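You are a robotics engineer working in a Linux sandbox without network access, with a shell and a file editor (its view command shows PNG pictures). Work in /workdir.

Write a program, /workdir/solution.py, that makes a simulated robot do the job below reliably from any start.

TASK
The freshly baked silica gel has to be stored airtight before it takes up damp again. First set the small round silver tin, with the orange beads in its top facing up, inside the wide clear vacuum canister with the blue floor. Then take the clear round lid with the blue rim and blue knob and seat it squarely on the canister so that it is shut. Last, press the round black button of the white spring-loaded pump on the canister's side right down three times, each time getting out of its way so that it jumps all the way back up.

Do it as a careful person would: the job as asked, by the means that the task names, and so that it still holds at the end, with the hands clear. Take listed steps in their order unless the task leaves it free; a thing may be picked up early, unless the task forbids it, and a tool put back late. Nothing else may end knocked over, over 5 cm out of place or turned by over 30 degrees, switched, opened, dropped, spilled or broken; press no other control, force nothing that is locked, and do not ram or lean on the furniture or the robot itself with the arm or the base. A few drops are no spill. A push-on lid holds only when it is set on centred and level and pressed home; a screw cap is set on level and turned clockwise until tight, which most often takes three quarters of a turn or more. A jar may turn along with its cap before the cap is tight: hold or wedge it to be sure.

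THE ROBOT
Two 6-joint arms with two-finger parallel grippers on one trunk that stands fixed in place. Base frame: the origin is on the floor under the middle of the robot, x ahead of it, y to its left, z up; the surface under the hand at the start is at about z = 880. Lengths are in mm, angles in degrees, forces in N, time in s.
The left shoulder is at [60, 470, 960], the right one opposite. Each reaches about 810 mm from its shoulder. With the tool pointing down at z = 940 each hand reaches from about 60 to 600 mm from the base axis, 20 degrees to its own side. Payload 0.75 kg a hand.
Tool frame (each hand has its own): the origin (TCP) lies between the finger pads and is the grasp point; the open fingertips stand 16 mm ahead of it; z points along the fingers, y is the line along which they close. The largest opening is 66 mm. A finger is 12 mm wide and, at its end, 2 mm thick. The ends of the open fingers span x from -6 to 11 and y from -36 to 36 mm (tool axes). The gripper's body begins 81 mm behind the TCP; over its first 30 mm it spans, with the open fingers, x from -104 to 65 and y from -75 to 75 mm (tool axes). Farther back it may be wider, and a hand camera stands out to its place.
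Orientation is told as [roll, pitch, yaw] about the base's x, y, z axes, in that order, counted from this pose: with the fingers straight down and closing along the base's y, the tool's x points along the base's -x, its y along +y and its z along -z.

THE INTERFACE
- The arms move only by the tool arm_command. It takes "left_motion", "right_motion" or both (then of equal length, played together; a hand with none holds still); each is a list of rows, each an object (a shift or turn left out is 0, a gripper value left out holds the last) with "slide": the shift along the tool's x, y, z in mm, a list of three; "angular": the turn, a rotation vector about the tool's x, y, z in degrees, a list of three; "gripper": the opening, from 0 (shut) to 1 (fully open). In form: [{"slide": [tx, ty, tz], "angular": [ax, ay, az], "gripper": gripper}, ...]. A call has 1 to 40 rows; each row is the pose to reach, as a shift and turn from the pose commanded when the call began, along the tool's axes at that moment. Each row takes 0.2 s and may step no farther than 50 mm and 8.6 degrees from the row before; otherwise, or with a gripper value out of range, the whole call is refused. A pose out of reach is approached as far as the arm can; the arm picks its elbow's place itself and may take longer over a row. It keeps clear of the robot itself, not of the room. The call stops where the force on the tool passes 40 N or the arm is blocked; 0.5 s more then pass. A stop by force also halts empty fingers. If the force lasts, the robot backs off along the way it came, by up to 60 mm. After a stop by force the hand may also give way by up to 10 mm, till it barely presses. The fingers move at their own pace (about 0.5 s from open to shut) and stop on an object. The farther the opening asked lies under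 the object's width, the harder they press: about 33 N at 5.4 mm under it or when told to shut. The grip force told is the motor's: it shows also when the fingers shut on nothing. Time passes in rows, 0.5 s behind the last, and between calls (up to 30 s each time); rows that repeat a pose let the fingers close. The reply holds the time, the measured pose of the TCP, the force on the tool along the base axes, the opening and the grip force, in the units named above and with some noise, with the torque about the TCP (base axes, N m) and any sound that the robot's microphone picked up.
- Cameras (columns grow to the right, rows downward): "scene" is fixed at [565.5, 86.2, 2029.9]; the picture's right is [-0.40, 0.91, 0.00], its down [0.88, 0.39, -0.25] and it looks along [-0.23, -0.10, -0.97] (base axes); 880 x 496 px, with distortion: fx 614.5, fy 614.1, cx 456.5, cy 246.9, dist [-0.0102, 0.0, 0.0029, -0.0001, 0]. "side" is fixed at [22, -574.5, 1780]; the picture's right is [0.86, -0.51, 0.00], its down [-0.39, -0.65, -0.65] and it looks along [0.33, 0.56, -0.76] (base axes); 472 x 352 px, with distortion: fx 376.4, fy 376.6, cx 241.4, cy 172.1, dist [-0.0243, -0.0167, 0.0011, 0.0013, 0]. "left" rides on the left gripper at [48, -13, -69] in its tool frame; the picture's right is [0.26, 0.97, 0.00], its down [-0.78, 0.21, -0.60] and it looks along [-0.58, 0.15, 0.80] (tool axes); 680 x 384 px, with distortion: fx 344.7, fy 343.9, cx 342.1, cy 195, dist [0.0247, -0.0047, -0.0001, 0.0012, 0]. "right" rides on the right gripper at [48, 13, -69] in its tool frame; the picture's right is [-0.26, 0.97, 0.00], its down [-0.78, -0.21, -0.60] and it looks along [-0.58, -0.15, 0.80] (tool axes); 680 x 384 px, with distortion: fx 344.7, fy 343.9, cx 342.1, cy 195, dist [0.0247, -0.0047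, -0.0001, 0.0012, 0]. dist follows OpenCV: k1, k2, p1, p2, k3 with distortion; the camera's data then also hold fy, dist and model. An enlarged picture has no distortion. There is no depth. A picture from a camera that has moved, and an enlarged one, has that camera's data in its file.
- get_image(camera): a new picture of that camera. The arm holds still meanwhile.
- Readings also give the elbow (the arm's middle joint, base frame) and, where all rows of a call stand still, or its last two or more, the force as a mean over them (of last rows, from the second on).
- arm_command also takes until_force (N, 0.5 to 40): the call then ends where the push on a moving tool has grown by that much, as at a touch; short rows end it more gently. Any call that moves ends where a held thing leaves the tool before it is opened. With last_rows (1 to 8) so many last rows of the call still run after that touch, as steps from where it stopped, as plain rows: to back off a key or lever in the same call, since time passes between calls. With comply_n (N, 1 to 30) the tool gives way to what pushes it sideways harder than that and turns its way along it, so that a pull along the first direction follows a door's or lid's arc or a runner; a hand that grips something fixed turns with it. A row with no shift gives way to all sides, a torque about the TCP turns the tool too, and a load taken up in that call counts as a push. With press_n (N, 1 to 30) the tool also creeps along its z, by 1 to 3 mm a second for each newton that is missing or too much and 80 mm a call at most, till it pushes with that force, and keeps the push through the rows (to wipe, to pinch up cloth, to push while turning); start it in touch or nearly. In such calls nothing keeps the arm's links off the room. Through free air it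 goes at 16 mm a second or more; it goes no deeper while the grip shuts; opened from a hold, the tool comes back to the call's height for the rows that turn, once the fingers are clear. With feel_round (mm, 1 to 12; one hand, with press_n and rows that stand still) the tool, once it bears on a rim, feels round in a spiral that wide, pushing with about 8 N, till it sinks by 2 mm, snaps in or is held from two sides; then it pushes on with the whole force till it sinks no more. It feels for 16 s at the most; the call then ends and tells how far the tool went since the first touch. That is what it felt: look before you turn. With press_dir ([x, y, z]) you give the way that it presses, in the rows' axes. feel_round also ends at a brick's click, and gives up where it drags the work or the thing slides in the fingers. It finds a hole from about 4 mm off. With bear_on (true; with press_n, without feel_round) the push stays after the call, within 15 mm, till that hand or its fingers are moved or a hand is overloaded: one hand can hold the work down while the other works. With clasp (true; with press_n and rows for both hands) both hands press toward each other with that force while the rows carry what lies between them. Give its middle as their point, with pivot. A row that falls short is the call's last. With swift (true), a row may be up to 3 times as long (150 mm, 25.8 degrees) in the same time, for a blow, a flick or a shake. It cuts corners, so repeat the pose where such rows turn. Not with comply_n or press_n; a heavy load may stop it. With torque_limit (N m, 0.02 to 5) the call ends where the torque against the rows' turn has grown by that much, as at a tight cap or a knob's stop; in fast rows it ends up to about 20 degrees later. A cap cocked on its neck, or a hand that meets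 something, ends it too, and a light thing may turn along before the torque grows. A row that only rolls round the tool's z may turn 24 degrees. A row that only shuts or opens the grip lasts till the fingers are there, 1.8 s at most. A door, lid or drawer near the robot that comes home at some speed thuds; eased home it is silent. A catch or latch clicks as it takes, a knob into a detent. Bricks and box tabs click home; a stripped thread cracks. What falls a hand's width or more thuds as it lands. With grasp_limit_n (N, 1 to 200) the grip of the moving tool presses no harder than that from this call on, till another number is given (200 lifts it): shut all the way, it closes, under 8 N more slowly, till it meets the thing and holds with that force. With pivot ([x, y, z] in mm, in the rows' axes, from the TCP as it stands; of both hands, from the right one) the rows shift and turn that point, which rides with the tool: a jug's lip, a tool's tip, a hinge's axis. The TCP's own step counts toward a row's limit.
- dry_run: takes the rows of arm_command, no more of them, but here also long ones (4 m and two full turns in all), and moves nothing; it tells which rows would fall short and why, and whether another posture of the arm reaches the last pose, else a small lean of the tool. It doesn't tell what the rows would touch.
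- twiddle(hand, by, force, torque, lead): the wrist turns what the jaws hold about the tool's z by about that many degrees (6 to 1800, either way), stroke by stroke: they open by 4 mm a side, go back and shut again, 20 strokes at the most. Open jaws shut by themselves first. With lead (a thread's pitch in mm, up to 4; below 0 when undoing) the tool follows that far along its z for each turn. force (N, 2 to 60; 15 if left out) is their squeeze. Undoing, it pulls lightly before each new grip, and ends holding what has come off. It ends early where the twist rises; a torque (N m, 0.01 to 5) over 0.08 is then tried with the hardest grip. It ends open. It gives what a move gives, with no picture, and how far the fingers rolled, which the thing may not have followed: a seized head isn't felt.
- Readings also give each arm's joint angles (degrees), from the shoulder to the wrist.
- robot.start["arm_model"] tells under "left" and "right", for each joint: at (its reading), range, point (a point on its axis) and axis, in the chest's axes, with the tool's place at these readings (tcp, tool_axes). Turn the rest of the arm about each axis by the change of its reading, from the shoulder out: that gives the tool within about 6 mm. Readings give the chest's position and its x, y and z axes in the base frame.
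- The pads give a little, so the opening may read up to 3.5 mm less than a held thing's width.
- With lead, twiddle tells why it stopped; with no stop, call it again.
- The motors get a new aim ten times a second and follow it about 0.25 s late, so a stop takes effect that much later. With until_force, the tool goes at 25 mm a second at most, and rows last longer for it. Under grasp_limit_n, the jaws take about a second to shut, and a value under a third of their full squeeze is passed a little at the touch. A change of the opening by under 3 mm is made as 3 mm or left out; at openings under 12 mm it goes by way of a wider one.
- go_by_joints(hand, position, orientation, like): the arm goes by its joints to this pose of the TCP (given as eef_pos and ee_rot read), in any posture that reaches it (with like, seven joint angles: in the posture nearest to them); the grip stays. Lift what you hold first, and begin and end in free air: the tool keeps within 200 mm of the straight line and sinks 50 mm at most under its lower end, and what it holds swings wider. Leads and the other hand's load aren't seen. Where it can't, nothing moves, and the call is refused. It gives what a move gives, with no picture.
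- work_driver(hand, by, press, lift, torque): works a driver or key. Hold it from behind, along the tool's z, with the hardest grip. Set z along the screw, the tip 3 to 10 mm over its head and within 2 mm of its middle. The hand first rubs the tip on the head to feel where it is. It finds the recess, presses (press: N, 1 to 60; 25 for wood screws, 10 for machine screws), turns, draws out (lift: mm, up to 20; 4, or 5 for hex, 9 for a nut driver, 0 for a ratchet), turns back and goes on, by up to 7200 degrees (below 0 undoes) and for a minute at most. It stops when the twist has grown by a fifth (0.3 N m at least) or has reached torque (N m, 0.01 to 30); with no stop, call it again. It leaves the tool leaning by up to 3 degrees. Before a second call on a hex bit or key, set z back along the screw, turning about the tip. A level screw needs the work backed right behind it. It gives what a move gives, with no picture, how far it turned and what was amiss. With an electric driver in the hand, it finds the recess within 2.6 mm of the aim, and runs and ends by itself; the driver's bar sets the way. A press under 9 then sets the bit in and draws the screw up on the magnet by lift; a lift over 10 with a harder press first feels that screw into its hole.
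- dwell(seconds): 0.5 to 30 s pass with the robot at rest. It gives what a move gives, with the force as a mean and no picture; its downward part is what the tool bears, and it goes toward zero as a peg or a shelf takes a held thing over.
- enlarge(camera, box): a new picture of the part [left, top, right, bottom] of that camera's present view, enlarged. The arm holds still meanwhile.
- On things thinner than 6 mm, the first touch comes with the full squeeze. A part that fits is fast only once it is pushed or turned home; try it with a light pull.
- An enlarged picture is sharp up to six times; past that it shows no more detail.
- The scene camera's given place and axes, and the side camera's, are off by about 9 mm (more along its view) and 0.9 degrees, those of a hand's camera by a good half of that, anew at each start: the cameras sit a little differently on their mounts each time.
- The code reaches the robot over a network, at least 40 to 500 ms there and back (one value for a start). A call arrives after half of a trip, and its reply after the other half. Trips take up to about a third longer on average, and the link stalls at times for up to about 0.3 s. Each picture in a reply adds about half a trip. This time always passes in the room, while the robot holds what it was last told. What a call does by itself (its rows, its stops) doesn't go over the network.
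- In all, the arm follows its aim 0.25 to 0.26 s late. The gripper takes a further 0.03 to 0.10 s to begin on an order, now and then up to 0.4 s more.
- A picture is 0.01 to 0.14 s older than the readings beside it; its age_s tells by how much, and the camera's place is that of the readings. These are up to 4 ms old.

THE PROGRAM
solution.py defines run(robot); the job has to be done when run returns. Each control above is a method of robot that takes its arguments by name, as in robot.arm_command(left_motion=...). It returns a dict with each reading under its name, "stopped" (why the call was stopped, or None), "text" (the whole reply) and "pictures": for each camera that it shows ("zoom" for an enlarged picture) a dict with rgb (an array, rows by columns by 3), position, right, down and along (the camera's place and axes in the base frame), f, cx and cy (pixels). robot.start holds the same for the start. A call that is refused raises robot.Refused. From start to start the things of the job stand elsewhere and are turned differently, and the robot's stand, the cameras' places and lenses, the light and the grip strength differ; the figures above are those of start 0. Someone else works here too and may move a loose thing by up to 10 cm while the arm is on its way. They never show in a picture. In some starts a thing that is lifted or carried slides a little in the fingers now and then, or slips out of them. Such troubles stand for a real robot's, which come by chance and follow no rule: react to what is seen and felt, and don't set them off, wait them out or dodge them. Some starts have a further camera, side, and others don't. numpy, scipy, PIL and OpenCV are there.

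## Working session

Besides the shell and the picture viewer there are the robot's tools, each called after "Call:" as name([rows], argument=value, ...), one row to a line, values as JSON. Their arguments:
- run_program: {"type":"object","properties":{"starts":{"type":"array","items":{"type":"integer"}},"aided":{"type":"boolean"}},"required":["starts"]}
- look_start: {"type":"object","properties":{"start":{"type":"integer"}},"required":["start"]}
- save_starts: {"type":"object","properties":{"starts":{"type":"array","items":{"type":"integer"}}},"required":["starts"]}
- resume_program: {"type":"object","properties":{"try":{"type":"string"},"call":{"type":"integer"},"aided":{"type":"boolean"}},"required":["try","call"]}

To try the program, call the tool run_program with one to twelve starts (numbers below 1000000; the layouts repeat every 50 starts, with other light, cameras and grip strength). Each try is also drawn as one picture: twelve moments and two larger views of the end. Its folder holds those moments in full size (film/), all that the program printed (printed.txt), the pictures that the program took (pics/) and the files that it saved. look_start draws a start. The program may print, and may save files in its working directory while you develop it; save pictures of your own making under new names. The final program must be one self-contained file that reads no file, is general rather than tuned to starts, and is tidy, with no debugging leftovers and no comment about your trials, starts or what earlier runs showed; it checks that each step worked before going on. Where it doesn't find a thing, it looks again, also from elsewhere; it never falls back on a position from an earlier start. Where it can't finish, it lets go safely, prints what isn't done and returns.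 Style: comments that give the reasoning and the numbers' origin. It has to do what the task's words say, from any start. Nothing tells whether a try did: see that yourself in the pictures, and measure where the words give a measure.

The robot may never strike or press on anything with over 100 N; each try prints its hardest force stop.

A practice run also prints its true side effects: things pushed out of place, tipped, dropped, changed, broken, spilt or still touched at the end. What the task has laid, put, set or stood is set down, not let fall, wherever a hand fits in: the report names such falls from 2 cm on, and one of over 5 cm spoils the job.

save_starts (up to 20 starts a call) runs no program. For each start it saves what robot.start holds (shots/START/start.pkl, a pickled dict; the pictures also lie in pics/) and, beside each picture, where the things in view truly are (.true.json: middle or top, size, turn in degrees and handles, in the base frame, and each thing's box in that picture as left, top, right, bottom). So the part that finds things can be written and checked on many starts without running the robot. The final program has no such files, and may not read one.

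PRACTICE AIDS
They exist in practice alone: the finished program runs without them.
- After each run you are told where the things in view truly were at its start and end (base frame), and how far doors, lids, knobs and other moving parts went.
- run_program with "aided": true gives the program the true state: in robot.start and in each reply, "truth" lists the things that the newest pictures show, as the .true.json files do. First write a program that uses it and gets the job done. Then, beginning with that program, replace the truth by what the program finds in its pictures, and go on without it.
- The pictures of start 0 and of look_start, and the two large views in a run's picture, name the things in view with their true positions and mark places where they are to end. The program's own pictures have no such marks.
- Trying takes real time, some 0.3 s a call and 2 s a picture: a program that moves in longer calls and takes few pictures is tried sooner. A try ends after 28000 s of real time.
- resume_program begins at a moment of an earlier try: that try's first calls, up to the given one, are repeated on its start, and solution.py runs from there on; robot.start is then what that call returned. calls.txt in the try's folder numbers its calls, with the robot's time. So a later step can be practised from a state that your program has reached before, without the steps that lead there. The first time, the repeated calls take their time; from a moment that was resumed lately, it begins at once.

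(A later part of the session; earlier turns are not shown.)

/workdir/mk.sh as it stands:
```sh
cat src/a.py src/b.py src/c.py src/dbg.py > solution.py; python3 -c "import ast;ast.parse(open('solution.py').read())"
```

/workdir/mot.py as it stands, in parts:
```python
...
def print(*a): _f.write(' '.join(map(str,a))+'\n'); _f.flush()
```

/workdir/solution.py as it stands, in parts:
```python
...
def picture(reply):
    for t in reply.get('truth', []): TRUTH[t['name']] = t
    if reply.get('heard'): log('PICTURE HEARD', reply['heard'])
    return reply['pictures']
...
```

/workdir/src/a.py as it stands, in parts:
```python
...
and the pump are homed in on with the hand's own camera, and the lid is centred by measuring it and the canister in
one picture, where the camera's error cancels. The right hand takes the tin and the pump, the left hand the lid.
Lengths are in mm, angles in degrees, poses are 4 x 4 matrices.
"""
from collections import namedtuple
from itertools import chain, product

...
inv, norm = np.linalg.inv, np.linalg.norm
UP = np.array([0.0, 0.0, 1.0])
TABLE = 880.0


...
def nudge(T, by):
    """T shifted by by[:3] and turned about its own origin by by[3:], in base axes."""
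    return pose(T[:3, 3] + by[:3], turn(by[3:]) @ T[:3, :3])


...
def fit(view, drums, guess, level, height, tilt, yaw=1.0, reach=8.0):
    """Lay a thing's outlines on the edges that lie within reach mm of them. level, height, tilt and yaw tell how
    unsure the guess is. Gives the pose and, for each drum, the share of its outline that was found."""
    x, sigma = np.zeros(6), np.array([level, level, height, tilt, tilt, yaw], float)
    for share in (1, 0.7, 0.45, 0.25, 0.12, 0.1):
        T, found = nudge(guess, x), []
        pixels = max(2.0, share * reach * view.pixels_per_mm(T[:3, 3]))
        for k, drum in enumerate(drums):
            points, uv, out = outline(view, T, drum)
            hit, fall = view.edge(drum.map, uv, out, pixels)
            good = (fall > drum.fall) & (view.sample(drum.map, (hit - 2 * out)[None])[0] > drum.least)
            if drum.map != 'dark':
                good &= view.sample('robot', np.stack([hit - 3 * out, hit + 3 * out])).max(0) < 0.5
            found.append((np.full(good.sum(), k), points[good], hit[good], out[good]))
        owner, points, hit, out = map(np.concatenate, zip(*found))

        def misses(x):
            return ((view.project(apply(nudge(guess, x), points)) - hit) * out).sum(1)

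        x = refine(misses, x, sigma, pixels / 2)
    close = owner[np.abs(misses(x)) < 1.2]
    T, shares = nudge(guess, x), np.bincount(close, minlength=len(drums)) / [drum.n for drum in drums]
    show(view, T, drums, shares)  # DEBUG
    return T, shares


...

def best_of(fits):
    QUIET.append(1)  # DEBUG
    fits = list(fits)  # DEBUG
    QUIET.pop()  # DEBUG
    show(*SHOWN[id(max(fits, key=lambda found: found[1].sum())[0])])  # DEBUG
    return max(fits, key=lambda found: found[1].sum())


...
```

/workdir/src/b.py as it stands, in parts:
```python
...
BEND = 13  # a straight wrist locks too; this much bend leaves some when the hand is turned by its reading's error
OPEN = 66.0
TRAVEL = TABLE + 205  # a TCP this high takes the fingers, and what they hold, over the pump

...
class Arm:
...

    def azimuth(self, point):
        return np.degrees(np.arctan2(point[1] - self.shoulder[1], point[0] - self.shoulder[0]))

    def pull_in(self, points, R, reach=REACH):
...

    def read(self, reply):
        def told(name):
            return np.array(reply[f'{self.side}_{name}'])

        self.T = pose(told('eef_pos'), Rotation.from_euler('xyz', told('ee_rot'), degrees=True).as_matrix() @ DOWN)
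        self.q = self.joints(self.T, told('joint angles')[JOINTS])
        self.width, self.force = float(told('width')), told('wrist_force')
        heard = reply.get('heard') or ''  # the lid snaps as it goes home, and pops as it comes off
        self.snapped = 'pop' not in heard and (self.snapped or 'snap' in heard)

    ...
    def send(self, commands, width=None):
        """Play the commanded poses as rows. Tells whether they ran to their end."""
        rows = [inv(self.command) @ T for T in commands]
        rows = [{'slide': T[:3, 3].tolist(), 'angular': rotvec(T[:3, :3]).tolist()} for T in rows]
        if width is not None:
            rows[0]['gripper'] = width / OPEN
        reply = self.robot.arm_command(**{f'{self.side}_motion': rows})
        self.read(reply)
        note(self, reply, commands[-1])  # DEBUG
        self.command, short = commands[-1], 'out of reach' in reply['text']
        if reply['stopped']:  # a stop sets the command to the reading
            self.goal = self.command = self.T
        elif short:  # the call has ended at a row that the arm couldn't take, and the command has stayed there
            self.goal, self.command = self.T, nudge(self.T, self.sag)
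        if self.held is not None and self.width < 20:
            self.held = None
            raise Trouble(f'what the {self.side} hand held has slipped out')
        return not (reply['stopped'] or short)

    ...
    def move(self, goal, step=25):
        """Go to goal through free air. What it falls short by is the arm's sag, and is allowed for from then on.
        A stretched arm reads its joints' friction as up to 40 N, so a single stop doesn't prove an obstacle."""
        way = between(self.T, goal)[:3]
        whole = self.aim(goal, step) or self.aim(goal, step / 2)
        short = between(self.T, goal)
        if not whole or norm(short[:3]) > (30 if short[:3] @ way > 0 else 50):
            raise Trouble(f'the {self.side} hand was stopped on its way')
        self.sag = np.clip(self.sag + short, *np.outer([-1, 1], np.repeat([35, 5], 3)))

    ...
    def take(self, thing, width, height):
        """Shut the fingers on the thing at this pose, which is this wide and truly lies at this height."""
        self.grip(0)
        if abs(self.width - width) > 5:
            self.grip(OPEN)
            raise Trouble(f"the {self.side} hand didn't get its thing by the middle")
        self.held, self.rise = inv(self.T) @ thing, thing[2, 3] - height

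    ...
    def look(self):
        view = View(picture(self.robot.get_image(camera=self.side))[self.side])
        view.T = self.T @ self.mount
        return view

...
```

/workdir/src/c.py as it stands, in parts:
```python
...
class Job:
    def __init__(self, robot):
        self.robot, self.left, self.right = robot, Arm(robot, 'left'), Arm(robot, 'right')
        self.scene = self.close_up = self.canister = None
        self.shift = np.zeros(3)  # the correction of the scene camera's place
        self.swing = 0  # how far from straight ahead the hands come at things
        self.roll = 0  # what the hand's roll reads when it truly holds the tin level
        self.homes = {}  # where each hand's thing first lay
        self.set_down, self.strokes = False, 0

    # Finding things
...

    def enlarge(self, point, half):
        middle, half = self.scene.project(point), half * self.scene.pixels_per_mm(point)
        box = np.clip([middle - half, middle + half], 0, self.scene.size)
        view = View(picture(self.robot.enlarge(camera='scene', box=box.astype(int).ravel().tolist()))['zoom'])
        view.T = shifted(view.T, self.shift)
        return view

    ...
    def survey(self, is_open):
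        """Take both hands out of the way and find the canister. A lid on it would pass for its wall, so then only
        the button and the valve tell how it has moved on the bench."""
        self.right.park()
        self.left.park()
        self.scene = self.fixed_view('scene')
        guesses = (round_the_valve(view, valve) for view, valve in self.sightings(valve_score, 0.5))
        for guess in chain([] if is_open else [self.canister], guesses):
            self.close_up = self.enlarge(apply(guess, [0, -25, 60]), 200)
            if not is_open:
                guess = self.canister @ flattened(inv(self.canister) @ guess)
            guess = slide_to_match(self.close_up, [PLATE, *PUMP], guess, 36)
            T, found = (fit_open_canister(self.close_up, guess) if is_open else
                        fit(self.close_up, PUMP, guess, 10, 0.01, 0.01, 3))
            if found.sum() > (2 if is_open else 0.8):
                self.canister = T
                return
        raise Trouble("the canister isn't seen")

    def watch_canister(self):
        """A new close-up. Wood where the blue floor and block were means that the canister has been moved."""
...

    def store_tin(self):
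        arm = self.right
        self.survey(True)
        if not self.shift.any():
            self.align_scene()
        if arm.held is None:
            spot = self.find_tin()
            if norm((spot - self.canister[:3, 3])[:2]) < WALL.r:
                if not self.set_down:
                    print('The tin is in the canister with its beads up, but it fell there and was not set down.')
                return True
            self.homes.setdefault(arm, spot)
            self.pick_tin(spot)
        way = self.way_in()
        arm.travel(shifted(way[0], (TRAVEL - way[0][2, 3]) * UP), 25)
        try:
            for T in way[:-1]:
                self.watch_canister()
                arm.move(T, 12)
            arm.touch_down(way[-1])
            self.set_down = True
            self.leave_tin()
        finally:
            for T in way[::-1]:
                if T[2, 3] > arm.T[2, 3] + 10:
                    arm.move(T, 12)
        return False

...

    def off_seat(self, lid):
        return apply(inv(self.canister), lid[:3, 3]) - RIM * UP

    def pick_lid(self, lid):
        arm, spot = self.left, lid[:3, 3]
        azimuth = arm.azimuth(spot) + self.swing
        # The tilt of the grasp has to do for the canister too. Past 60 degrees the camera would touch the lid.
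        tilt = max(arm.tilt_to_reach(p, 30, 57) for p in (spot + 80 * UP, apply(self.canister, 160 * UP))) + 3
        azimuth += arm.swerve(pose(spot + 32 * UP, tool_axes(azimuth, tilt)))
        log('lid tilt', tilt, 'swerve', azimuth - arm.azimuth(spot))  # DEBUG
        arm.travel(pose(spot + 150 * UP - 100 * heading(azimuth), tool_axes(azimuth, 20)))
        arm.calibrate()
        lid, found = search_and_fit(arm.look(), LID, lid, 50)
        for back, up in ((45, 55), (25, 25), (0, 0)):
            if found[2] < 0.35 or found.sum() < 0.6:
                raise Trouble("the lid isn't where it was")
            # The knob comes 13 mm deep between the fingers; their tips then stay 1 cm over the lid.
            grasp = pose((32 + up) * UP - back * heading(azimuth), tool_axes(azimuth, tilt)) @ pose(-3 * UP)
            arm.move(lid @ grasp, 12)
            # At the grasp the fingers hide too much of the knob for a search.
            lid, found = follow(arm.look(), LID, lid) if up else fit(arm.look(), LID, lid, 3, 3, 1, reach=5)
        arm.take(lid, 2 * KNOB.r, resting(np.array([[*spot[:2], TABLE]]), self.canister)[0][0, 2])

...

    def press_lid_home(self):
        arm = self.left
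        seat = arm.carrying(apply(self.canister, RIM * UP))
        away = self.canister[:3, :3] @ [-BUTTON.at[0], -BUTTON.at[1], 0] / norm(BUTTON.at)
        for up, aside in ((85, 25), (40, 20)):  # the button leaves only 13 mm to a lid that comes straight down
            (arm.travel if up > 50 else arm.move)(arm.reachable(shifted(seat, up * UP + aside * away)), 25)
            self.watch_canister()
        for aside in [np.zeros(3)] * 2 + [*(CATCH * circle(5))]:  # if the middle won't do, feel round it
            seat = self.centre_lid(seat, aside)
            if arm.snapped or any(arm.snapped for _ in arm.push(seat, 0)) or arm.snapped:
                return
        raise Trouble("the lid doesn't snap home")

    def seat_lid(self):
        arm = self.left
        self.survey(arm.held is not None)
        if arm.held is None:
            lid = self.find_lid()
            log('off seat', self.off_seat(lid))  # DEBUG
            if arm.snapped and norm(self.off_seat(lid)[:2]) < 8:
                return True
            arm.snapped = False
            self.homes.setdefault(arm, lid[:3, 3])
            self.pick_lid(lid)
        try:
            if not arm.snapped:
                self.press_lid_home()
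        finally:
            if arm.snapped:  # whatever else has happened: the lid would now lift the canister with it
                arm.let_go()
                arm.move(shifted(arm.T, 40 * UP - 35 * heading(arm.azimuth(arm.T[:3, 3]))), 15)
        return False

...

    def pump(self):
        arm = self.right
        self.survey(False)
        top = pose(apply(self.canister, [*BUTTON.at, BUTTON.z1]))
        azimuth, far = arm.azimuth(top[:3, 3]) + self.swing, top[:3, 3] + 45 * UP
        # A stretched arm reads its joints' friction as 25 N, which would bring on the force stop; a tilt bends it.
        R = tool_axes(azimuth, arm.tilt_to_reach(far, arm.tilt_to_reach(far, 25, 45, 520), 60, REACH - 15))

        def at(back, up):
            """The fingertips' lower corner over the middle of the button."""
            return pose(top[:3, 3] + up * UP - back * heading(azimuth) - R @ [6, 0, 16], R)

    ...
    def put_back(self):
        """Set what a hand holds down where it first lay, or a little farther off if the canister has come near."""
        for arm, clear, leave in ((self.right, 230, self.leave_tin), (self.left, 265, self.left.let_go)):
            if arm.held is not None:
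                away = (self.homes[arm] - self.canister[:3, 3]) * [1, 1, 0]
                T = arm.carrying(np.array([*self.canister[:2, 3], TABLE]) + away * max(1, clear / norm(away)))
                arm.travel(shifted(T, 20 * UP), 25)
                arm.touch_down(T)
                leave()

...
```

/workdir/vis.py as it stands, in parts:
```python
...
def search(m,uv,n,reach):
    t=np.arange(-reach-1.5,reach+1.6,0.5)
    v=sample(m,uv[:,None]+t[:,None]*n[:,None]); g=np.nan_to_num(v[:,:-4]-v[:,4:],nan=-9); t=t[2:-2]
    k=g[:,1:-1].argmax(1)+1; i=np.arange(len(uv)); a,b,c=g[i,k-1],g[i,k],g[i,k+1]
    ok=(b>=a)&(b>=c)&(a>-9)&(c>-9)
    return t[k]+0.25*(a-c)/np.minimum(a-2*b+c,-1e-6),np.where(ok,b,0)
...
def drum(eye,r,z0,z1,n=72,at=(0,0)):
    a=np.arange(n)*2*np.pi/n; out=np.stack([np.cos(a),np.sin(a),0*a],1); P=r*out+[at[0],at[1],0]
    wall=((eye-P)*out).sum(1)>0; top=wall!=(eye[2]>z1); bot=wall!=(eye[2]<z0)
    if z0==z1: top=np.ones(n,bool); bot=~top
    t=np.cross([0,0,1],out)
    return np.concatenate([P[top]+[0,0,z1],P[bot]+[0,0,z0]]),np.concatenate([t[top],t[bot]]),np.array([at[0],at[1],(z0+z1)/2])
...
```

View /workdir/runs/046_start12/film.png

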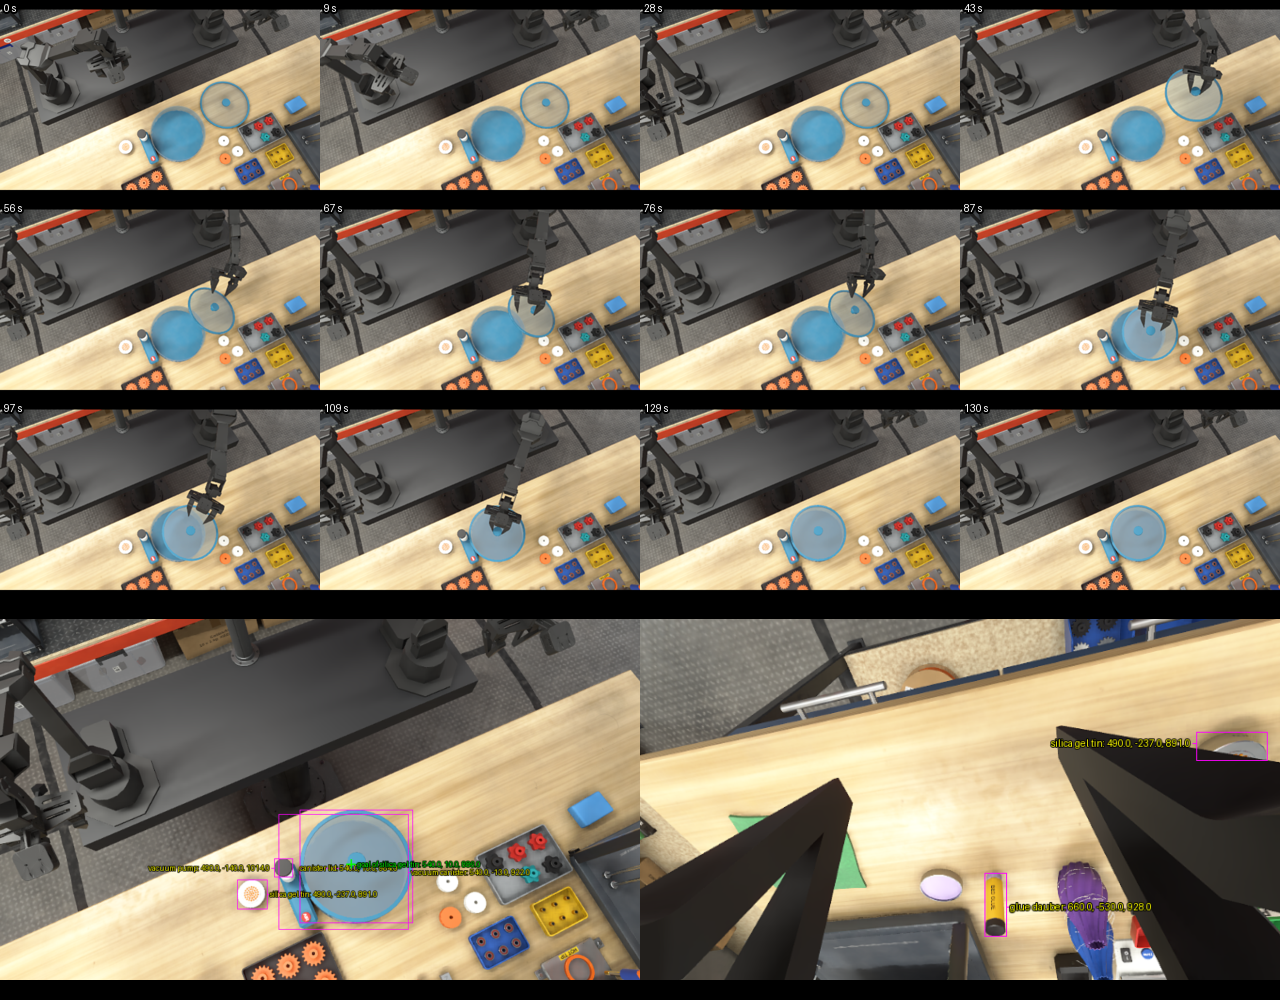

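```bash
cd /workdir && python3 - <<'EOF'
def sub(p, pairs):
    s=open(p).read()
    for a,b in pairs:
        assert s.count(a)==1, (a, s.count(a))
        s=s.replace(a,b)
    open(p,'w').write(s)
sub('src/a.py', [
('''one picture, where the camera's error cancels. The right hand takes the tin and the pump, the left hand the lid.
Lengths are in mm, angles in degrees, poses are 4 x 4 matrices.
''','''one picture, where the camera's error cancels. The right hand takes the tin and the pump, the left hand the lid.
Each step is checked: the tin is seen in the canister, the lid is heard to snap and seen centred, and each stroke is
measured and the button seen up again. When something has moved or slipped, the step begins again with a fresh look.
Lengths are in mm, angles in degrees, poses are 4 x 4 matrices.
'''),
("TABLE = 880.0\n","TABLE = 880.0  # the bench top, as the interface gives it\n"),
('''def best_of(fits):
''','''def best_of(fits):
    """The fit that found most of its outlines."""
'''),
])
sub('src/b.py', [
("OPEN = 66.0\n","OPEN = 66.0  # the hand's largest opening\n"),
('''        if not whole or norm(short[:3]) > (30 if short[:3] @ way > 0 else 50):
''','''        if not whole or norm(short[:3]) > (30 if short[:3] @ way > 0 else 50):  # an overshoot is no obstacle
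'''),
('''        if self.held is not None and self.width < 20:
''','''        if self.held is not None and self.width < 20:  # the knob, which is the thinnest, is 38 mm wide
'''),
('''        if abs(self.width - width) > 5:
''','''        if abs(self.width - width) > 5:  # the pads give by up to 3.5 mm
'''),
('''    def azimuth(self, point):
''','''    def azimuth(self, point):
        """The direction from the shoulder to the point."""
'''),
('''    def read(self, reply):
''','''    def read(self, reply):
        """Take over a reply's readings. The joint angles are matched to the tool's pose, as the model is 6 mm off."""
'''),
])
sub('src/c.py', [
('''        self.set_down, self.strokes = False, 0
''','''        self.set_down = False  # whether the tin stood on the canister's floor before the hand opened
        self.strokes = 0
'''),
('''    def enlarge(self, point, half):
''','''    def enlarge(self, point, half):
        """A close-up by the scene camera, half mm to each side of the point."""
'''),
('''            if found.sum() > (2 if is_open else 0.8):
''','''            if found.sum() > (2 if is_open else 0.8):  # about half of the four outlines, or of the two
'''),
('''    def store_tin(self):
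''','''    def store_tin(self):
        """Done only when a fresh picture shows the tin in the canister with its beads up."""
'''),
('''        try:
            for T in way[:-1]:
                self.watch_canister()''','''        try:
            for T in way[:-1]:
                self.watch_canister()'''),
('''        finally:
            for T in way[::-1]:
''','''        finally:  # out by the way it came, which is known to be free
            for T in way[::-1]:
'''),
('''    def off_seat(self, lid):
''','''    def off_seat(self, lid):
        """Where the lid is from its seat on the rim, in the canister's axes."""
'''),
('''    def pick_lid(self, lid):
''','''    def pick_lid(self, lid):
        """Home in on the knob, along the lid's own axes, since a lid that has slipped may lean on the canister."""
'''),
('''    def press_lid_home(self):
''','''    def press_lid_home(self):
        """Bring the held lid onto the rim, centre it, and press harder and harder till it snaps."""
'''),
('''    def seat_lid(self):
''','''    def seat_lid(self):
        """Done only when the lid has snapped and a fresh picture shows it still on the canister's middle."""
'''),
('''    def pump(self):
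''','''    def pump(self):
        """Press with the shut fingertips. A stroke counts when the button stalls within 8 mm of its full travel;
        the hand then rises clear of it and sees that it has come up again."""
'''),
('''        """Set what a hand holds down where it first lay, or a little farther off if the canister has come near."""
''','''        """Set what a hand holds down where it first lay, or a little farther off if the canister has come near:
        far enough from its middle for the tin to clear the pump, and the lid the wall."""
'''),
])
EOF
cat > final.py <<'EOF'
import re, ast
s = ''.join(open(f'src/{n}.py').read() for n in 'abc')
s = '\n'.join(l for l in s.split('\n') if not l.endswith('# DEBUG'))
s = re.sub(r'picture\((self\.robot\.get_image\(camera=[\w.]+\))\)', r"\1['pictures']", s)
s = s.replace("picture(self.robot.enlarge(camera='scene', box=box.astype(int).ravel().tolist()))", "self.robot.enlarge(camera='scene', box=box.astype(int).ravel().tolist())['pictures']")
s = s.replace("""    T, shares = nudge(guess, x), np.bincount(close, minlength=len(drums)) / [drum.n for drum in drums]
    return T, shares""", """    return nudge(guess, x), np.bincount(close, minlength=len(drums)) / [drum.n for drum in drums]""")
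open('solution.py', 'w').write(s)
tree = ast.parse(s)
names = {n.id for n in ast.walk(tree) if isinstance(n, ast.Name) and isinstance(n.ctx, ast.Load)}
defined = {n.id for n in ast.walk(tree) if isinstance(n, ast.Name) and isinstance(n.ctx, ast.Store)} | {n.name for n in ast.walk(tree) if isinstance(n, (ast.FunctionDef, ast.ClassDef, ast.ExceptHandler))} | {a.arg for a in ast.walk(tree) if isinstance(a, ast.arg)} | {(a.asname or a.name) for a in ast.walk(tree) if isinstance(a, ast.alias)}
import builtins
attrs = {n.attr for n in ast.walk(tree) if isinstance(n, ast.Attribute) and isinstance(n.ctx, ast.Load)}
print('undefined', names - defined - set(dir(builtins)))
print('unused', defined - names - attrs)
print('unused attrs', {n.attr for n in ast.walk(tree) if isinstance(n, ast.Attribute) and isinstance(n.ctx, ast.Store)} - attrs)
print('long', [i + 1 for i, l in enumerate(s.split('\n')) if len(l) > 120], 'lines', s.count('\n'))
print([l for l in s.split('\n') if re.search(r'DEBUG|truth|log\(|picture\(|open\(', l)])
EOF
python3 final.py; sed -n '/^# -* the job/,$p' solution.py
```

```text
undefined set()
unused {'_', '__init__', 'run'}
unused attrs set()
long [] lines 1006
[]
# ---------------------------------------------------------------------------------------------------- the job

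BENCH, BENCH_HALF = np.array([510, 0, TABLE]), (230, 640)  # the part of the bench that the hands reach
TIN_TILT = 35  # enough to reach into the canister; from 45 on the wrist would be straight at the tin
TIN_GRIP = pose([-2.8, 0, -16])  # from the middle of the fingertips to the TCP
TIN_HEIGHT, TIN_PAST = 9, 4  # the fingertips' middle grips this high on the tin's side, and this far past its axis
TIN_WAY = [(88, 104), (58, 54), (53, 27), (51, 0), (27, 0), (0, 0)]  # stations behind the grasp, and over it
CATCH = 2.5  # the lid snaps home when it is no farther than this from the middle


class Job:
    def __init__(self, robot):
        self.robot, self.left, self.right = robot, Arm(robot, 'left'), Arm(robot, 'right')
        self.scene = self.close_up = self.canister = None
        self.shift = np.zeros(3)  # the correction of the scene camera's place
        self.swing = 0  # how far from straight ahead the hands come at things
        self.roll = 0  # what the hand's roll reads when it truly holds the tin level
        self.homes = {}  # where each hand's thing first lay
        self.set_down = False  # whether the tin stood on the canister's floor before the hand opened
        self.strokes = 0

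    # Finding things

    def fixed_view(self, camera):
        view = View(self.robot.get_image(camera=camera)['pictures'][camera])
        view.T = shifted(view.T, self.shift * (camera == 'scene'))
        return view

    def enlarge(self, point, half):
        """A close-up by the scene camera, half mm to each side of the point."""
        middle, half = self.scene.project(point), half * self.scene.pixels_per_mm(point)
        box = np.clip([middle - half, middle + half], 0, self.scene.size)
        view = View(self.robot.enlarge(camera='scene', box=box.astype(int).ravel().tolist())['pictures']['zoom'])
        view.T = shifted(view.T, self.shift)
        return view

    def views(self):
        """The scene camera's picture, then ones from elsewhere: the side camera's, and the free hands' from above."""
        yield self.scene
        if 'side' in self.robot.start['pictures']:
            yield self.fixed_view('side')
        for arm, inward in product((self.right, self.left), (45, 10)):
            if arm.held is None:
                azimuth = -inward * arm.sign
                arm.travel(pose(arm.shoulder + 270 * heading(azimuth) + 230 * UP, tool_axes(azimuth, 0)))
                view = arm.look()
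                arm.park()
                yield view

    def sightings(self, score, least):
        """Each view in which some spot on the bench scores at least this, and that spot."""
        for view in self.views():
            spot, value = best_spot(view, score, BENCH, BENCH_HALF, 3.5)
            if value > least:
                yield view, spot

    def survey(self, is_open):
        """Take both hands out of the way and find the canister. A lid on it would pass for its wall, so then only
        the button and the valve tell how it has moved on the bench."""
        self.right.park()
        self.left.park()
        self.scene = self.fixed_view('scene')
        guesses = (round_the_valve(view, valve) for view, valve in self.sightings(valve_score, 0.5))
        for guess in chain([] if is_open else [self.canister], guesses):
            self.close_up = self.enlarge(apply(guess, [0, -25, 60]), 200)
            if not is_open:
                guess = self.canister @ flattened(inv(self.canister) @ guess)
            guess = slide_to_match(self.close_up, [PLATE, *PUMP], guess, 36)
            T, found = (fit_open_canister(self.close_up, guess) if is_open else
                        fit(self.close_up, PUMP, guess, 10, 0.01, 0.01, 3))
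            if found.sum() > (2 if is_open else 0.8):  # about half of the four outlines, or of the two
                self.canister = T
                return
        raise Trouble("the canister isn't seen")

    def watch_canister(self):
        """A new close-up. Wood where the blue floor and block were means that the canister has been moved."""
        view = self.enlarge(apply(self.canister, [0, -25, 60]), 200)
        block = [[x, y, 40] for x in range(-20, 41, 10) for y in (-162, -150)]
        points = apply(self.canister, [[*(112 * circle(72) + FLOOR * UP), *block]])
        was, now = (v.sample('blue', v.project(points)) for v in (self.close_up, view))
        bright = view.sample('dark', view.project(points)) < 0.6  # in warm light the black hand is as yellow as wood
        if np.sum((was > 0.1) & (now < -0.07) & bright) > 5:
            raise Trouble('the canister has been moved')
        return view

    def align_scene(self):
        """Shift the scene camera so that it has the canister where the right hand has it. The hand's camera is
        turned by some degrees from its reading; that shows as a tilt of the canister, and is taken out."""
        arm, middle = self.right, self.canister[:3, 3]
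        azimuth = arm.azimuth(middle) + self.swing
        arm.travel(pose(middle * [1, 1, 0] + (TRAVEL + 40) * UP - 170 * heading(azimuth), tool_axes(azimuth, 8)))
        arm.calibrate()
        seen, found = search_and_fit(arm.look(), CANISTER, pose([*middle[:2], TABLE], self.canister[:3, :3]), 55)
        self.watch_canister()
        if found.sum() < 1.4:
            raise Trouble("the right hand doesn't see the canister")
        hand = arm.T[:3, 3]
        level = hand + flattened(self.canister)[:3, :3] @ seen[:3, :3].T @ (seen[:3, 3] - hand)
        self.shift = np.array([*level[:2], TABLE]) - middle
        self.canister = shifted(self.canister, self.shift)
        for view in (self.scene, self.close_up):
            view.T = shifted(view.T, self.shift)

    # The tin

    def find_tin(self):
        def score(view, spots):
            return tin_score(view, spots) * (norm(spots - self.right.shoulder, axis=1) < 830)  # within reach

        for least in (0.85, 0.6):  # an orange gear behind the clear wall can score 0.8, so a sure view comes first
            for _, spot in self.sightings(score, least):
                return spot
        raise Trouble("the tin isn't seen with its beads up")

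    def pick_tin(self, spot):
        """The tin is as wide as the open hand, so the fingertips can't come down over it. They slide on from the
        side that has most room, and its round side centres it between them."""
        arm, choices = self.right, {}

        def at(tin, back, up):
            tips = (TIN_HEIGHT + up) * UP + (TIN_PAST - back) * heading(azimuth)
            return tin @ pose(tips, tool_axes(azimuth, TIN_TILT)) @ TIN_GRIP

        for swing in range(-60, 61, 5):
            azimuth = arm.azimuth(spot) + swing
            poses = [at(pose(spot), *station) for station in TIN_WAY]
            R, points = poses[0][:3, :3], np.array([arm.raised(poses[0]), *poses])[:, :3, 3]
            way = np.linspace(points[:-1], points[1:], 4)
            room = arm.room(way, R, self.canister).min()
            if room > 3 and arm.bend(way, R).min() > BEND and not arm.pull_in(points[1:], R).any():
                choices[azimuth] = min(room, 20) - 0.2 * abs(swing - self.swing)
        if not choices:
            raise Trouble('the right hand has no room to take the tin')
        azimuth = max(choices, key=choices.get)
        arm.travel(at(pose(spot), *TIN_WAY[0]))
        view = arm.look()
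        tin, found = search_and_fit(view, TIN, pose(best_spot(view, tin_score, spot, (30, 30), 3)[0]), 24)
        for station in TIN_WAY[1:]:
            if found.sum() < 0.25 or tin_score(view, tin[None, :3, 3]) < 0.4:
                raise Trouble("the tin isn't where it was")
            arm.move(at(tin, *station), 12)
            view = arm.look()
            tin, found = follow(view, TIN, tin)
        self.set_down, self.roll = False, rotvec(tin[:3, :3]) @ heading(azimuth)
        arm.take(tin, 2 * TIN_TOP.r, TABLE)

    def way_in(self):
        """Poses from over the rim down to the floor. The whole hand must go inside the wall and the forearm past
        the pump, with as little more tilt than at the grasp as the reach allows."""
        arm, middle, best = self.right, self.canister[:3, 3], (-np.inf, None)
        tin = apply(arm.held, TIN_TOP.r * circle(16))
        spots = np.array([(x, y, 0) for x, y in product(range(-72, 73, 8), repeat=2) if np.hypot(x, y) < 73])
        for tilt, swing in product(range(TIN_TILT, 60, 3), (-20, -10, 0, 10)):
            R, read = (tool_axes(arm.azimuth(middle) + swing, tilt, roll) for roll in (0, self.roll))
            lowest = [*(R @ arm.held[:3, 3])[:2], (tin @ R.T)[:, 2].min() - FLOOR]
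            ways = (middle + spots - lowest)[:, None] + np.outer([105, 70, 45, 20, 0], UP)
            pull = arm.pull_in(ways + arm.rise * UP, read)
            room = arm.room(ways + pull, R, self.canister).min(1)
            merit = np.minimum(room, 25) - 0.4 * tilt - 0.05 * (abs(swing) + norm(spots, axis=1))
            merit[pull[:, -1].any(1) | (room < 3) | (arm.bend(ways + pull, R).min(1) < BEND)] = -np.inf
            if merit.max() > best[0]:
                best = merit.max(), [pose(p + arm.rise * UP, read) for p in (ways + pull)[merit.argmax()]]
        if best[1] is None:
            raise Trouble('the canister is out of reach')
        return best[1]

    def leave_tin(self):
        """The tin is just as wide as the open hand, and jams in it like a drawer if the floor cants it at all. So
        the fingers slide down as they draw back, which has the floor hold it by friction. Shutting them above it
        tells if it has come along; that also straightens it, to be set down again with the hand rolled a little."""
        arm = self.right
        first, held, ahead = arm.T, arm.held, np.cross(arm.T[:3, 1], UP)
        for roll in (3, -3, 0):
            back = shifted(arm.T, -9 * ahead)
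            arm.let_go()
            arm.aim(shifted(back, -10 * UP), 3)
            arm.move(shifted(back, 24 * UP), 12)
            arm.grip(0)
            if arm.width < 20:
                return
            arm.held = held
            arm.touch_down(nudge(first, np.r_[0 * UP, roll * ahead]))
        raise Trouble("the tin doesn't come free")

    def store_tin(self):
        """Done only when a fresh picture shows the tin in the canister with its beads up."""
        arm = self.right
        self.survey(True)
        if not self.shift.any():
            self.align_scene()
        if arm.held is None:
            spot = self.find_tin()
            if norm((spot - self.canister[:3, 3])[:2]) < WALL.r:
                if not self.set_down:
                    print('The tin is in the canister with its beads up, but it fell there and was not set down.')
                return True
            self.homes.setdefault(arm, spot)
            self.pick_tin(spot)
        way = self.way_in()
        arm.travel(shifted(way[0], (TRAVEL - way[0][2, 3]) * UP), 25)
        try:
            for T in way[:-1]:
                self.watch_canister()
                arm.move(T, 12)
            arm.touch_down(way[-1])
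            self.set_down = True
            self.leave_tin()
        finally:  # out by the way it came, which is known to be free
            for T in way[::-1]:
                if T[2, 3] > arm.T[2, 3] + 10:
                    arm.move(T, 12)
        return False

    # The lid

    def find_lid(self):
        def score(view, spots):
            return lid_score(view, *resting(spots, self.canister))

        for view, spot in self.sightings(score, 0.3):
            (place,), (R,) = resting(spot[None], self.canister)
            lid, found = fit(self.enlarge(place, 160) if view is self.scene else view, LID, pose(place, R), 10, 8, 3)
            if found[:2].sum() > 0.7:
                return lid
        raise Trouble("the lid isn't seen")

    def off_seat(self, lid):
        """Where the lid is from its seat on the rim, in the canister's axes."""
        return apply(inv(self.canister), lid[:3, 3]) - RIM * UP

    def pick_lid(self, lid):
        """Home in on the knob, along the lid's own axes, since a lid that has slipped may lean on the canister."""
        arm, spot = self.left, lid[:3, 3]
        azimuth = arm.azimuth(spot) + self.swing
        # The tilt of the grasp has to do for the canister too. Past 60 degrees the camera would touch the lid.
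        tilt = max(arm.tilt_to_reach(p, 30, 57) for p in (spot + 80 * UP, apply(self.canister, 160 * UP))) + 3
        azimuth += arm.swerve(pose(spot + 32 * UP, tool_axes(azimuth, tilt)))
        arm.travel(pose(spot + 150 * UP - 100 * heading(azimuth), tool_axes(azimuth, 20)))
        arm.calibrate()
        lid, found = search_and_fit(arm.look(), LID, lid, 50)
        for back, up in ((45, 55), (25, 25), (0, 0)):
            if found[2] < 0.35 or found.sum() < 0.6:
                raise Trouble("the lid isn't where it was")
            # The knob comes 13 mm deep between the fingers; their tips then stay 1 cm over the lid.
            grasp = pose((32 + up) * UP - back * heading(azimuth), tool_axes(azimuth, tilt)) @ pose(-3 * UP)
            arm.move(lid @ grasp, 12)
            # At the grasp the fingers hide too much of the knob for a search.
            lid, found = follow(arm.look(), LID, lid) if up else fit(arm.look(), LID, lid, 3, 3, 1, reach=5)
        arm.take(lid, 2 * KNOB.r, resting(np.array([[*spot[:2], TABLE]]), self.canister)[0][0, 2])

    def lid_miss(self):
        """How far the held lid, lying on the rim, is from the middle. Both are measured in one picture, so the
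        camera's error cancels, and the lid's height and tilt are known to be the rim's."""
        view = self.watch_canister()
        self.canister = fit(view, PUMP, self.canister, 2, 0.01, 0.01, 0.5, reach=5)[0]
        guess = slide_to_match(view, RING_EDGES, self.canister @ pose((RIM + 1) * UP), 30)
        lid, found = fit(view, RING_EDGES, guess, 4, 1, 0.5, reach=4)
        if found.sum() < 0.6:
            raise Trouble("the lid isn't seen lying on the canister")
        return (lid[:3, 3] - apply(self.canister, RIM * UP)) * [1, 1, 0]

    def centre_lid(self, seat, aside):
        """Lay the held lid on the rim, and lift and shift it till it lies aside from the middle, as near as the
        arm can be steered. Gives the hand's pose there."""
        arm = self.left
        for _ in range(4):
            arm.move(shifted(seat, 12 * UP), 12)
            arm.touch_down(seat)
            if arm.snapped:
                break
            miss = self.lid_miss() - aside
            seat = pose(arm.T[:3, 3] - miss, seat[:3, :3])
            if norm(miss) < 0.6 * CATCH:
                break
        return pose(arm.T[:3, 3], seat[:3, :3])

    def press_lid_home(self):
        """Bring the held lid onto the rim, centre it, and press harder and harder till it snaps."""
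        arm = self.left
        seat = arm.carrying(apply(self.canister, RIM * UP))
        away = self.canister[:3, :3] @ [-BUTTON.at[0], -BUTTON.at[1], 0] / norm(BUTTON.at)
        for up, aside in ((85, 25), (40, 20)):  # the button leaves only 13 mm to a lid that comes straight down
            (arm.travel if up > 50 else arm.move)(arm.reachable(shifted(seat, up * UP + aside * away)), 25)
            self.watch_canister()
        for aside in [np.zeros(3)] * 2 + [*(CATCH * circle(5))]:  # if the middle won't do, feel round it
            seat = self.centre_lid(seat, aside)
            if arm.snapped or any(arm.snapped for _ in arm.push(seat, 0)) or arm.snapped:
                return
        raise Trouble("the lid doesn't snap home")

    def seat_lid(self):
        """Done only when the lid has snapped and a fresh picture shows it still on the canister's middle."""
        arm = self.left
        self.survey(arm.held is not None)
        if arm.held is None:
            lid = self.find_lid()
            if arm.snapped and norm(self.off_seat(lid)[:2]) < 8:
                return True
            arm.snapped = False
            self.homes.setdefault(arm, lid[:3, 3])
            self.pick_lid(lid)
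        try:
            if not arm.snapped:
                self.press_lid_home()
        finally:
            if arm.snapped:  # whatever else has happened: the lid would now lift the canister with it
                arm.let_go()
                arm.move(shifted(arm.T, 40 * UP - 35 * heading(arm.azimuth(arm.T[:3, 3]))), 15)
        return False

    # The pump

    def pump(self):
        """Press with the shut fingertips. A stroke counts when the button stalls within 8 mm of its full travel;
        the hand then rises clear of it and sees that it has come up again."""
        arm = self.right
        self.survey(False)
        top = pose(apply(self.canister, [*BUTTON.at, BUTTON.z1]))
        azimuth, far = arm.azimuth(top[:3, 3]) + self.swing, top[:3, 3] + 45 * UP
        # A stretched arm reads its joints' friction as 25 N, which would bring on the force stop; a tilt bends it.
        R = tool_axes(azimuth, arm.tilt_to_reach(far, arm.tilt_to_reach(far, 25, 45, 520), 60, REACH - 15))

        def at(back, up):
            """The fingertips' lower corner over the middle of the button."""
            return pose(top[:3, 3] + up * UP - back * heading(azimuth) - R @ [6, 0, 16], R)

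        def checked(seen, found):
            if found[0] < 0.38:  # the shut fingers hide up to half of its outline
                raise Trouble("the pump's button isn't where it was")
            return seen

        arm.travel(pose(top[:3, 3] + 90 * UP - 90 * heading(azimuth), tool_axes(azimuth, 15)))
        view = arm.look()
        top = checked(*fit(view, BUTTON_ALONE, slide_to_match(view, BUTTON_ALONE, top, 36), 10, 10, 2, reach=10))
        for back, up in ((25, 40), (0, 20)):
            arm.move(arm.reachable(at(back, up)))
            top = checked(*follow(arm.look(), BUTTON_ALONE, top))
        arm.grip(0)
        while self.strokes < 3:
            arm.move(at(0, 12))
            top, depth = checked(*follow(arm.look(), BUTTON_ALONE, top)), 0
            for now in arm.push(at(0, 0), STROKE):
                stalled, depth = now > STROKE - 8 and now < depth + 0.7, now
                if stalled or depth > STROKE + 8:
                    break
            arm.move(at(0, 22), 30)
            if abs(depth - STROKE) > 8:
                raise Trouble(f'the pump went down by {depth:.0f} mm')
            self.strokes += 1
            top = checked(*fit(arm.look(), BUTTON_ALONE, top, 3, 3, 1, reach=6))  # only found if it is up again
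        return True

    # Trouble

    def put_back(self):
        """Set what a hand holds down where it first lay, or a little farther off if the canister has come near:
        far enough from its middle for the tin to clear the pump, and the lid the wall."""
        for arm, clear, leave in ((self.right, 230, self.leave_tin), (self.left, 265, self.left.let_go)):
            if arm.held is not None:
                away = (self.homes[arm] - self.canister[:3, 3]) * [1, 1, 0]
                T = arm.carrying(np.array([*self.canister[:2, 3], TABLE]) + away * max(1, clear / norm(away)))
                arm.travel(shifted(T, 20 * UP), 25)
                arm.touch_down(T)
                leave()

    def do(self, step):
        """A step looks afresh each time, and tells when it sees its work done. A grasp that has led to trouble
        twice is given up, and what keeps failing is come at from other sides."""
        troubles = 0
        for swing in (0, 0, 15, -15) * 3:
            self.swing = swing
            try:
                if troubles > 1:
                    troubles = 0
                    self.put_back()
                if step():
                    return True
            except (Trouble, self.robot.Refused) as trouble:
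                print(f'{trouble}; looking again')
                troubles = troubles + 1 if self.left.held is not None or self.right.held is not None else 0
        return False


def run(robot):
    job = Job(robot)
    steps = {'put the tin into the canister': job.store_tin, 'shut the lid': job.seat_lid,
             'press the pump three times': job.pump}
    for name, step in list(steps.items()):
        if not job.do(step):
            print('Not done:', ', '.join(steps))
            break
        del steps[name]
    for tidy in (job.put_back, job.right.park, job.left.park):
        try:
            tidy()
        except (Trouble, robot.Refused) as trouble:
            print('While clearing away:', trouble)
```

```bash
cd /workdir && python3 - <<'EOF'
p='src/c.py'; s=open(p).read()
a='''        """Press with the shut fingertips. A stroke counts when the button stalls within 8 mm of its full travel;
        the hand then rises clear of it and sees that it has come up again."""
'''
b='''        """Press with the shut fingertips till the button gives no more. The stroke counts if that is within 8 mm
        of its full travel; the hand then rises clear of the button and sees that it has come up again."""
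'''
assert a in s
open(p,'w').write(s.replace(a,b))
EOF
python3 final.py; cp solution.py old/final_v1.py; md5sum solution.py
```

```text
undefined set()
unused {'_', '__init__', 'run'}
unused attrs set()
long [] lines 1006
[]
5006f978d595071a7bccbc711456c4f0  solution.py
```

Call:
run_program(starts=[40,41])

```text
start 40: the program ran to its end; ended at 169 s after 125 calls; force stops 1, the hardest at 40 N; side effects: none; picture: runs/047_start40/film.png
truly, at the start (base frame, mm): silica gel tin middle [335.0, -212.0, 891.0], turned -94.0 degrees; vacuum canister inside top [490.0, 10.0, 886.0], turned 0.0 degrees; canister lid middle [450.0, 300.0, 898.0], turned 90.0 degrees; vacuum canister middle [490.0, -13.0, 922.0], turned 0.0 degrees; vacuum pump middle [440.0, -140.0, 1014.0], slid to -0.0 (shut 0.0, open 45.0); glue dauber middle [610.0, -530.0, 928.0], turned -90.0 degrees; spiral vase middle [620.0, -400.0, 940.0], turned -43.0 degrees; glue tin middle [610.0, -620.0, 885.0], turned 90.0 degrees
truly, at the end (base frame, mm): silica gel tin middle [518.0, 51.0, 897.0], turned -75.0 degrees; vacuum canister inside top [493.0, 10.0, 886.0], turned 1.0 degrees; canister lid middle [493.0, 10.0, 984.0], turned 68.0 degrees; vacuum canister middle [493.0, -13.0, 922.0], turned 1.0 degrees; vacuum pump middle [444.0, -140.0, 1014.0], slid to -0.0 (shut 0.0, open 45.0); glue dauber middle [610.0, -530.0, 928.0], turned -90.0 degrees; spiral vase middle [620.0, -400.0, 940.0], turned -43.0 degrees; star knob middle [618.0, 452.0, 897.0], turned 68.0 degrees; star knob middle [620.0, 391.0, 897.0], turned 36.0 degrees; plate sponge middle [605.0, 620.0, 894.0]
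truly, parts that move: vacuum pump slides from 0 (shut) to 45 (open) mm: -0 at the start, -0 to 45 on the way, -0 at the end; air valve slides from 0 (shut) to 2 (open) mm: -0 at the start, -0 to -0 on the way, -0 at the end; assembly bench drawer three slides from 0 (shut) to 380 (open) mm: 0 at the start, 0 to 0 on the way, 0 at the end; assembly bench drawer two slides from 0 (shut) to 380 (open) mm: 0 at the start, 0 to 0 on the way, 0 at the end; printer twenty-one power switch turns from -9 (shut) to 9 (open) degrees: 9 at the start, 9 to 9 on the way, 9 at the end
the tin isn't where it was; looking again

start 41: the program ran to its end; ended at 164 s after 122 calls; force stops 0; side effects: none; picture: runs/047_start41/film.png
truly, at the start (base frame, mm): silica gel tin middle [380.0, -296.0, 891.0], turned 136.0 degrees; vacuum canister inside top [490.0, -40.0, 886.0], turned 0.0 degrees; canister lid middle [450.0, 250.0, 898.0], turned 90.0 degrees; vacuum canister middle [490.0, -63.0, 922.0], turned 0.0 degrees; vacuum pump middle [440.0, -190.0, 1014.0], slid to -0.0 (shut 0.0, open 45.0); air valve middle [545.0, -190.0, 922.0], slid to -0.0 (shut 0.0, open 2.0); plate sponge middle [605.0, 570.0, 894.0]; star knob middle [618.0, 402.0, 897.0], turned 68.0 degrees; star knob middle [620.0, 341.0, 897.0], turned 36.0 degrees
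truly, at the end (base frame, mm): silica gel tin middle [515.0, -11.0, 897.0], turned 152.0 degrees; vacuum canister inside top [491.0, -40.0, 886.0], turned 1.0 degrees; canister lid middle [491.0, -40.0, 984.0], turned 85.0 degrees; vacuum canister middle [492.0, -63.0, 922.0], turned 1.0 degrees; vacuum pump middle [444.0, -190.0, 1014.0], slid to -0.0 (shut 0.0, open 45.0); spiral vase middle [620.0, -450.0, 940.0], turned -43.0 degrees; glue dauber middle [610.0, -580.0, 928.0], turned -90.0 degrees; plate sponge middle [605.0, 570.0, 894.0]; star knob middle [618.0, 402.0, 897.0], turned 68.0 degrees
truly, parts that move: vacuum pump slides from 0 (shut) to 45 (open) mm: -0 at the start, -0 to 45 on the way, -0 at the end; air valve slides from 0 (shut) to 2 (open) mm: -0 at the start, -0 to -0 on the way, -0 at the end; assembly bench drawer three slides from 0 (shut) to 380 (open) mm: 0 at the start, 0 to 0 on the way, 0 at the end; assembly bench drawer two slides from 0 (shut) to 380 (open) mm: 0 at the start, 0 to 0 on the way, 0 at the end; printer twenty-one power switch turns from -9 (shut) to 9 (open) degrees: 9 at the start, 9 to 9 on the way, 9 at the end
```

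View /workdir/runs/047_start40/film.png

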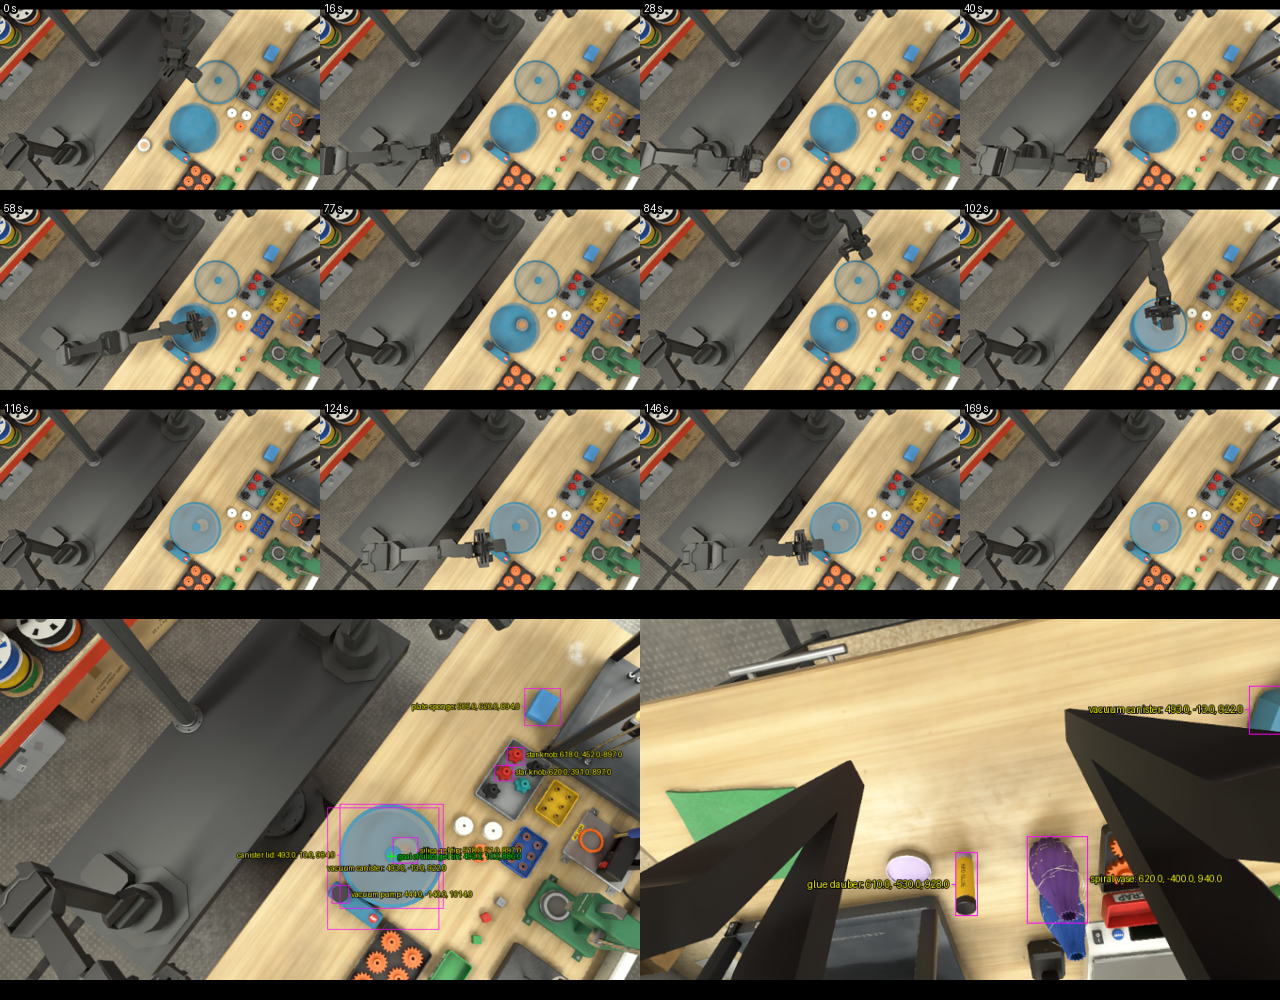

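```bash
cd /workdir; md5sum solution.py; ls runs/047_start40 runs/047_start40/film; ls runs/047_start40/pics | grep png | tail -14; tail -42 runs/047_start40/calls.txt | tr '\n' ';'; python3 -c "
from PIL import Image;import glob
for f in sorted(glob.glob('runs/047_start40/film/*'))[-4:]: print(f, Image.open(f).size if f.endswith(('png','jpg')) else '')"
```

```text
5006f978d595071a7bccbc711456c4f0  solution.py
runs/047_start40:
calls.txt
film
film.png
pics
printed.txt
solution.py

runs/047_start40/film:
00_0s.png
01_16s.png
02_28s.png
03_40s.png
04_58s.png
05_77s.png
06_84s.png
07_102s.png
08_116s.png
09_124s.png
10_146s.png
11_169s.png
099_scene.png
100_zoom.png
101_zoom.png
102_scene.png
103_zoom.png
105_right.png
107_right.png
110_right.png
113_right.png
123_right.png
125_right.png
134_right.png
136_right.png
145_right.png
84 117.2 s get_image;85 117.5 s enlarge;86 120.5 s arm_command;87 120.7 s get_image;88 122.4 s arm_command;89 122.7 s get_image;90 124.2 s arm_command;91 124.4 s get_image;92 126.5 s arm_command;93 127.6 s arm_command;94 127.9 s get_image;95 129.6 s arm_command;96 131.2 s arm_command;97 132.7 s arm_command;98 134.1 s arm_command;99 135.2 s arm_command;100 136.4 s arm_command;101 138.2 s arm_command;102 138.4 s get_image;103 139.7 s arm_command;104 139.9 s get_image;105 141.6 s arm_command;106 143.2 s arm_command;107 144.7 s arm_command;108 146.1 s arm_command;109 147.3 s arm_command;110 148.7 s arm_command;111 150.0 s arm_command;112 150.2 s get_image;113 151.6 s arm_command;114 151.8 s get_image;115 153.5 s arm_command;116 155.1 s arm_command;117 156.6 s arm_command;118 158.0 s arm_command;119 159.1 s arm_command;120 160.3 s arm_command;121 162.0 s arm_command;122 162.3 s get_image;123 163.6 s arm_command;124 166.7 s arm_command;125 168.7 s arm_command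;runs/047_start40/film/08_116s.png (640, 400)
runs/047_start40/film/09_124s.png (640, 400)
runs/047_start40/film/10_146s.png (640, 400)
runs/047_start40/film/11_169s.png (640, 400)
```

```bash
cd /workdir && python3 - <<'EOF'
import cv2,glob,numpy as np
ims=[]
for r in ('047_start40','047_start41'):
    f=sorted(glob.glob(f'runs/{r}/pics/*_right.png'))
    ims.append(np.hstack([cv2.imread(f[-9]),cv2.imread(f[-1])]))
cv2.imwrite('chk1.png',np.vstack(ims))
EOF
```

```text
(no output)
```

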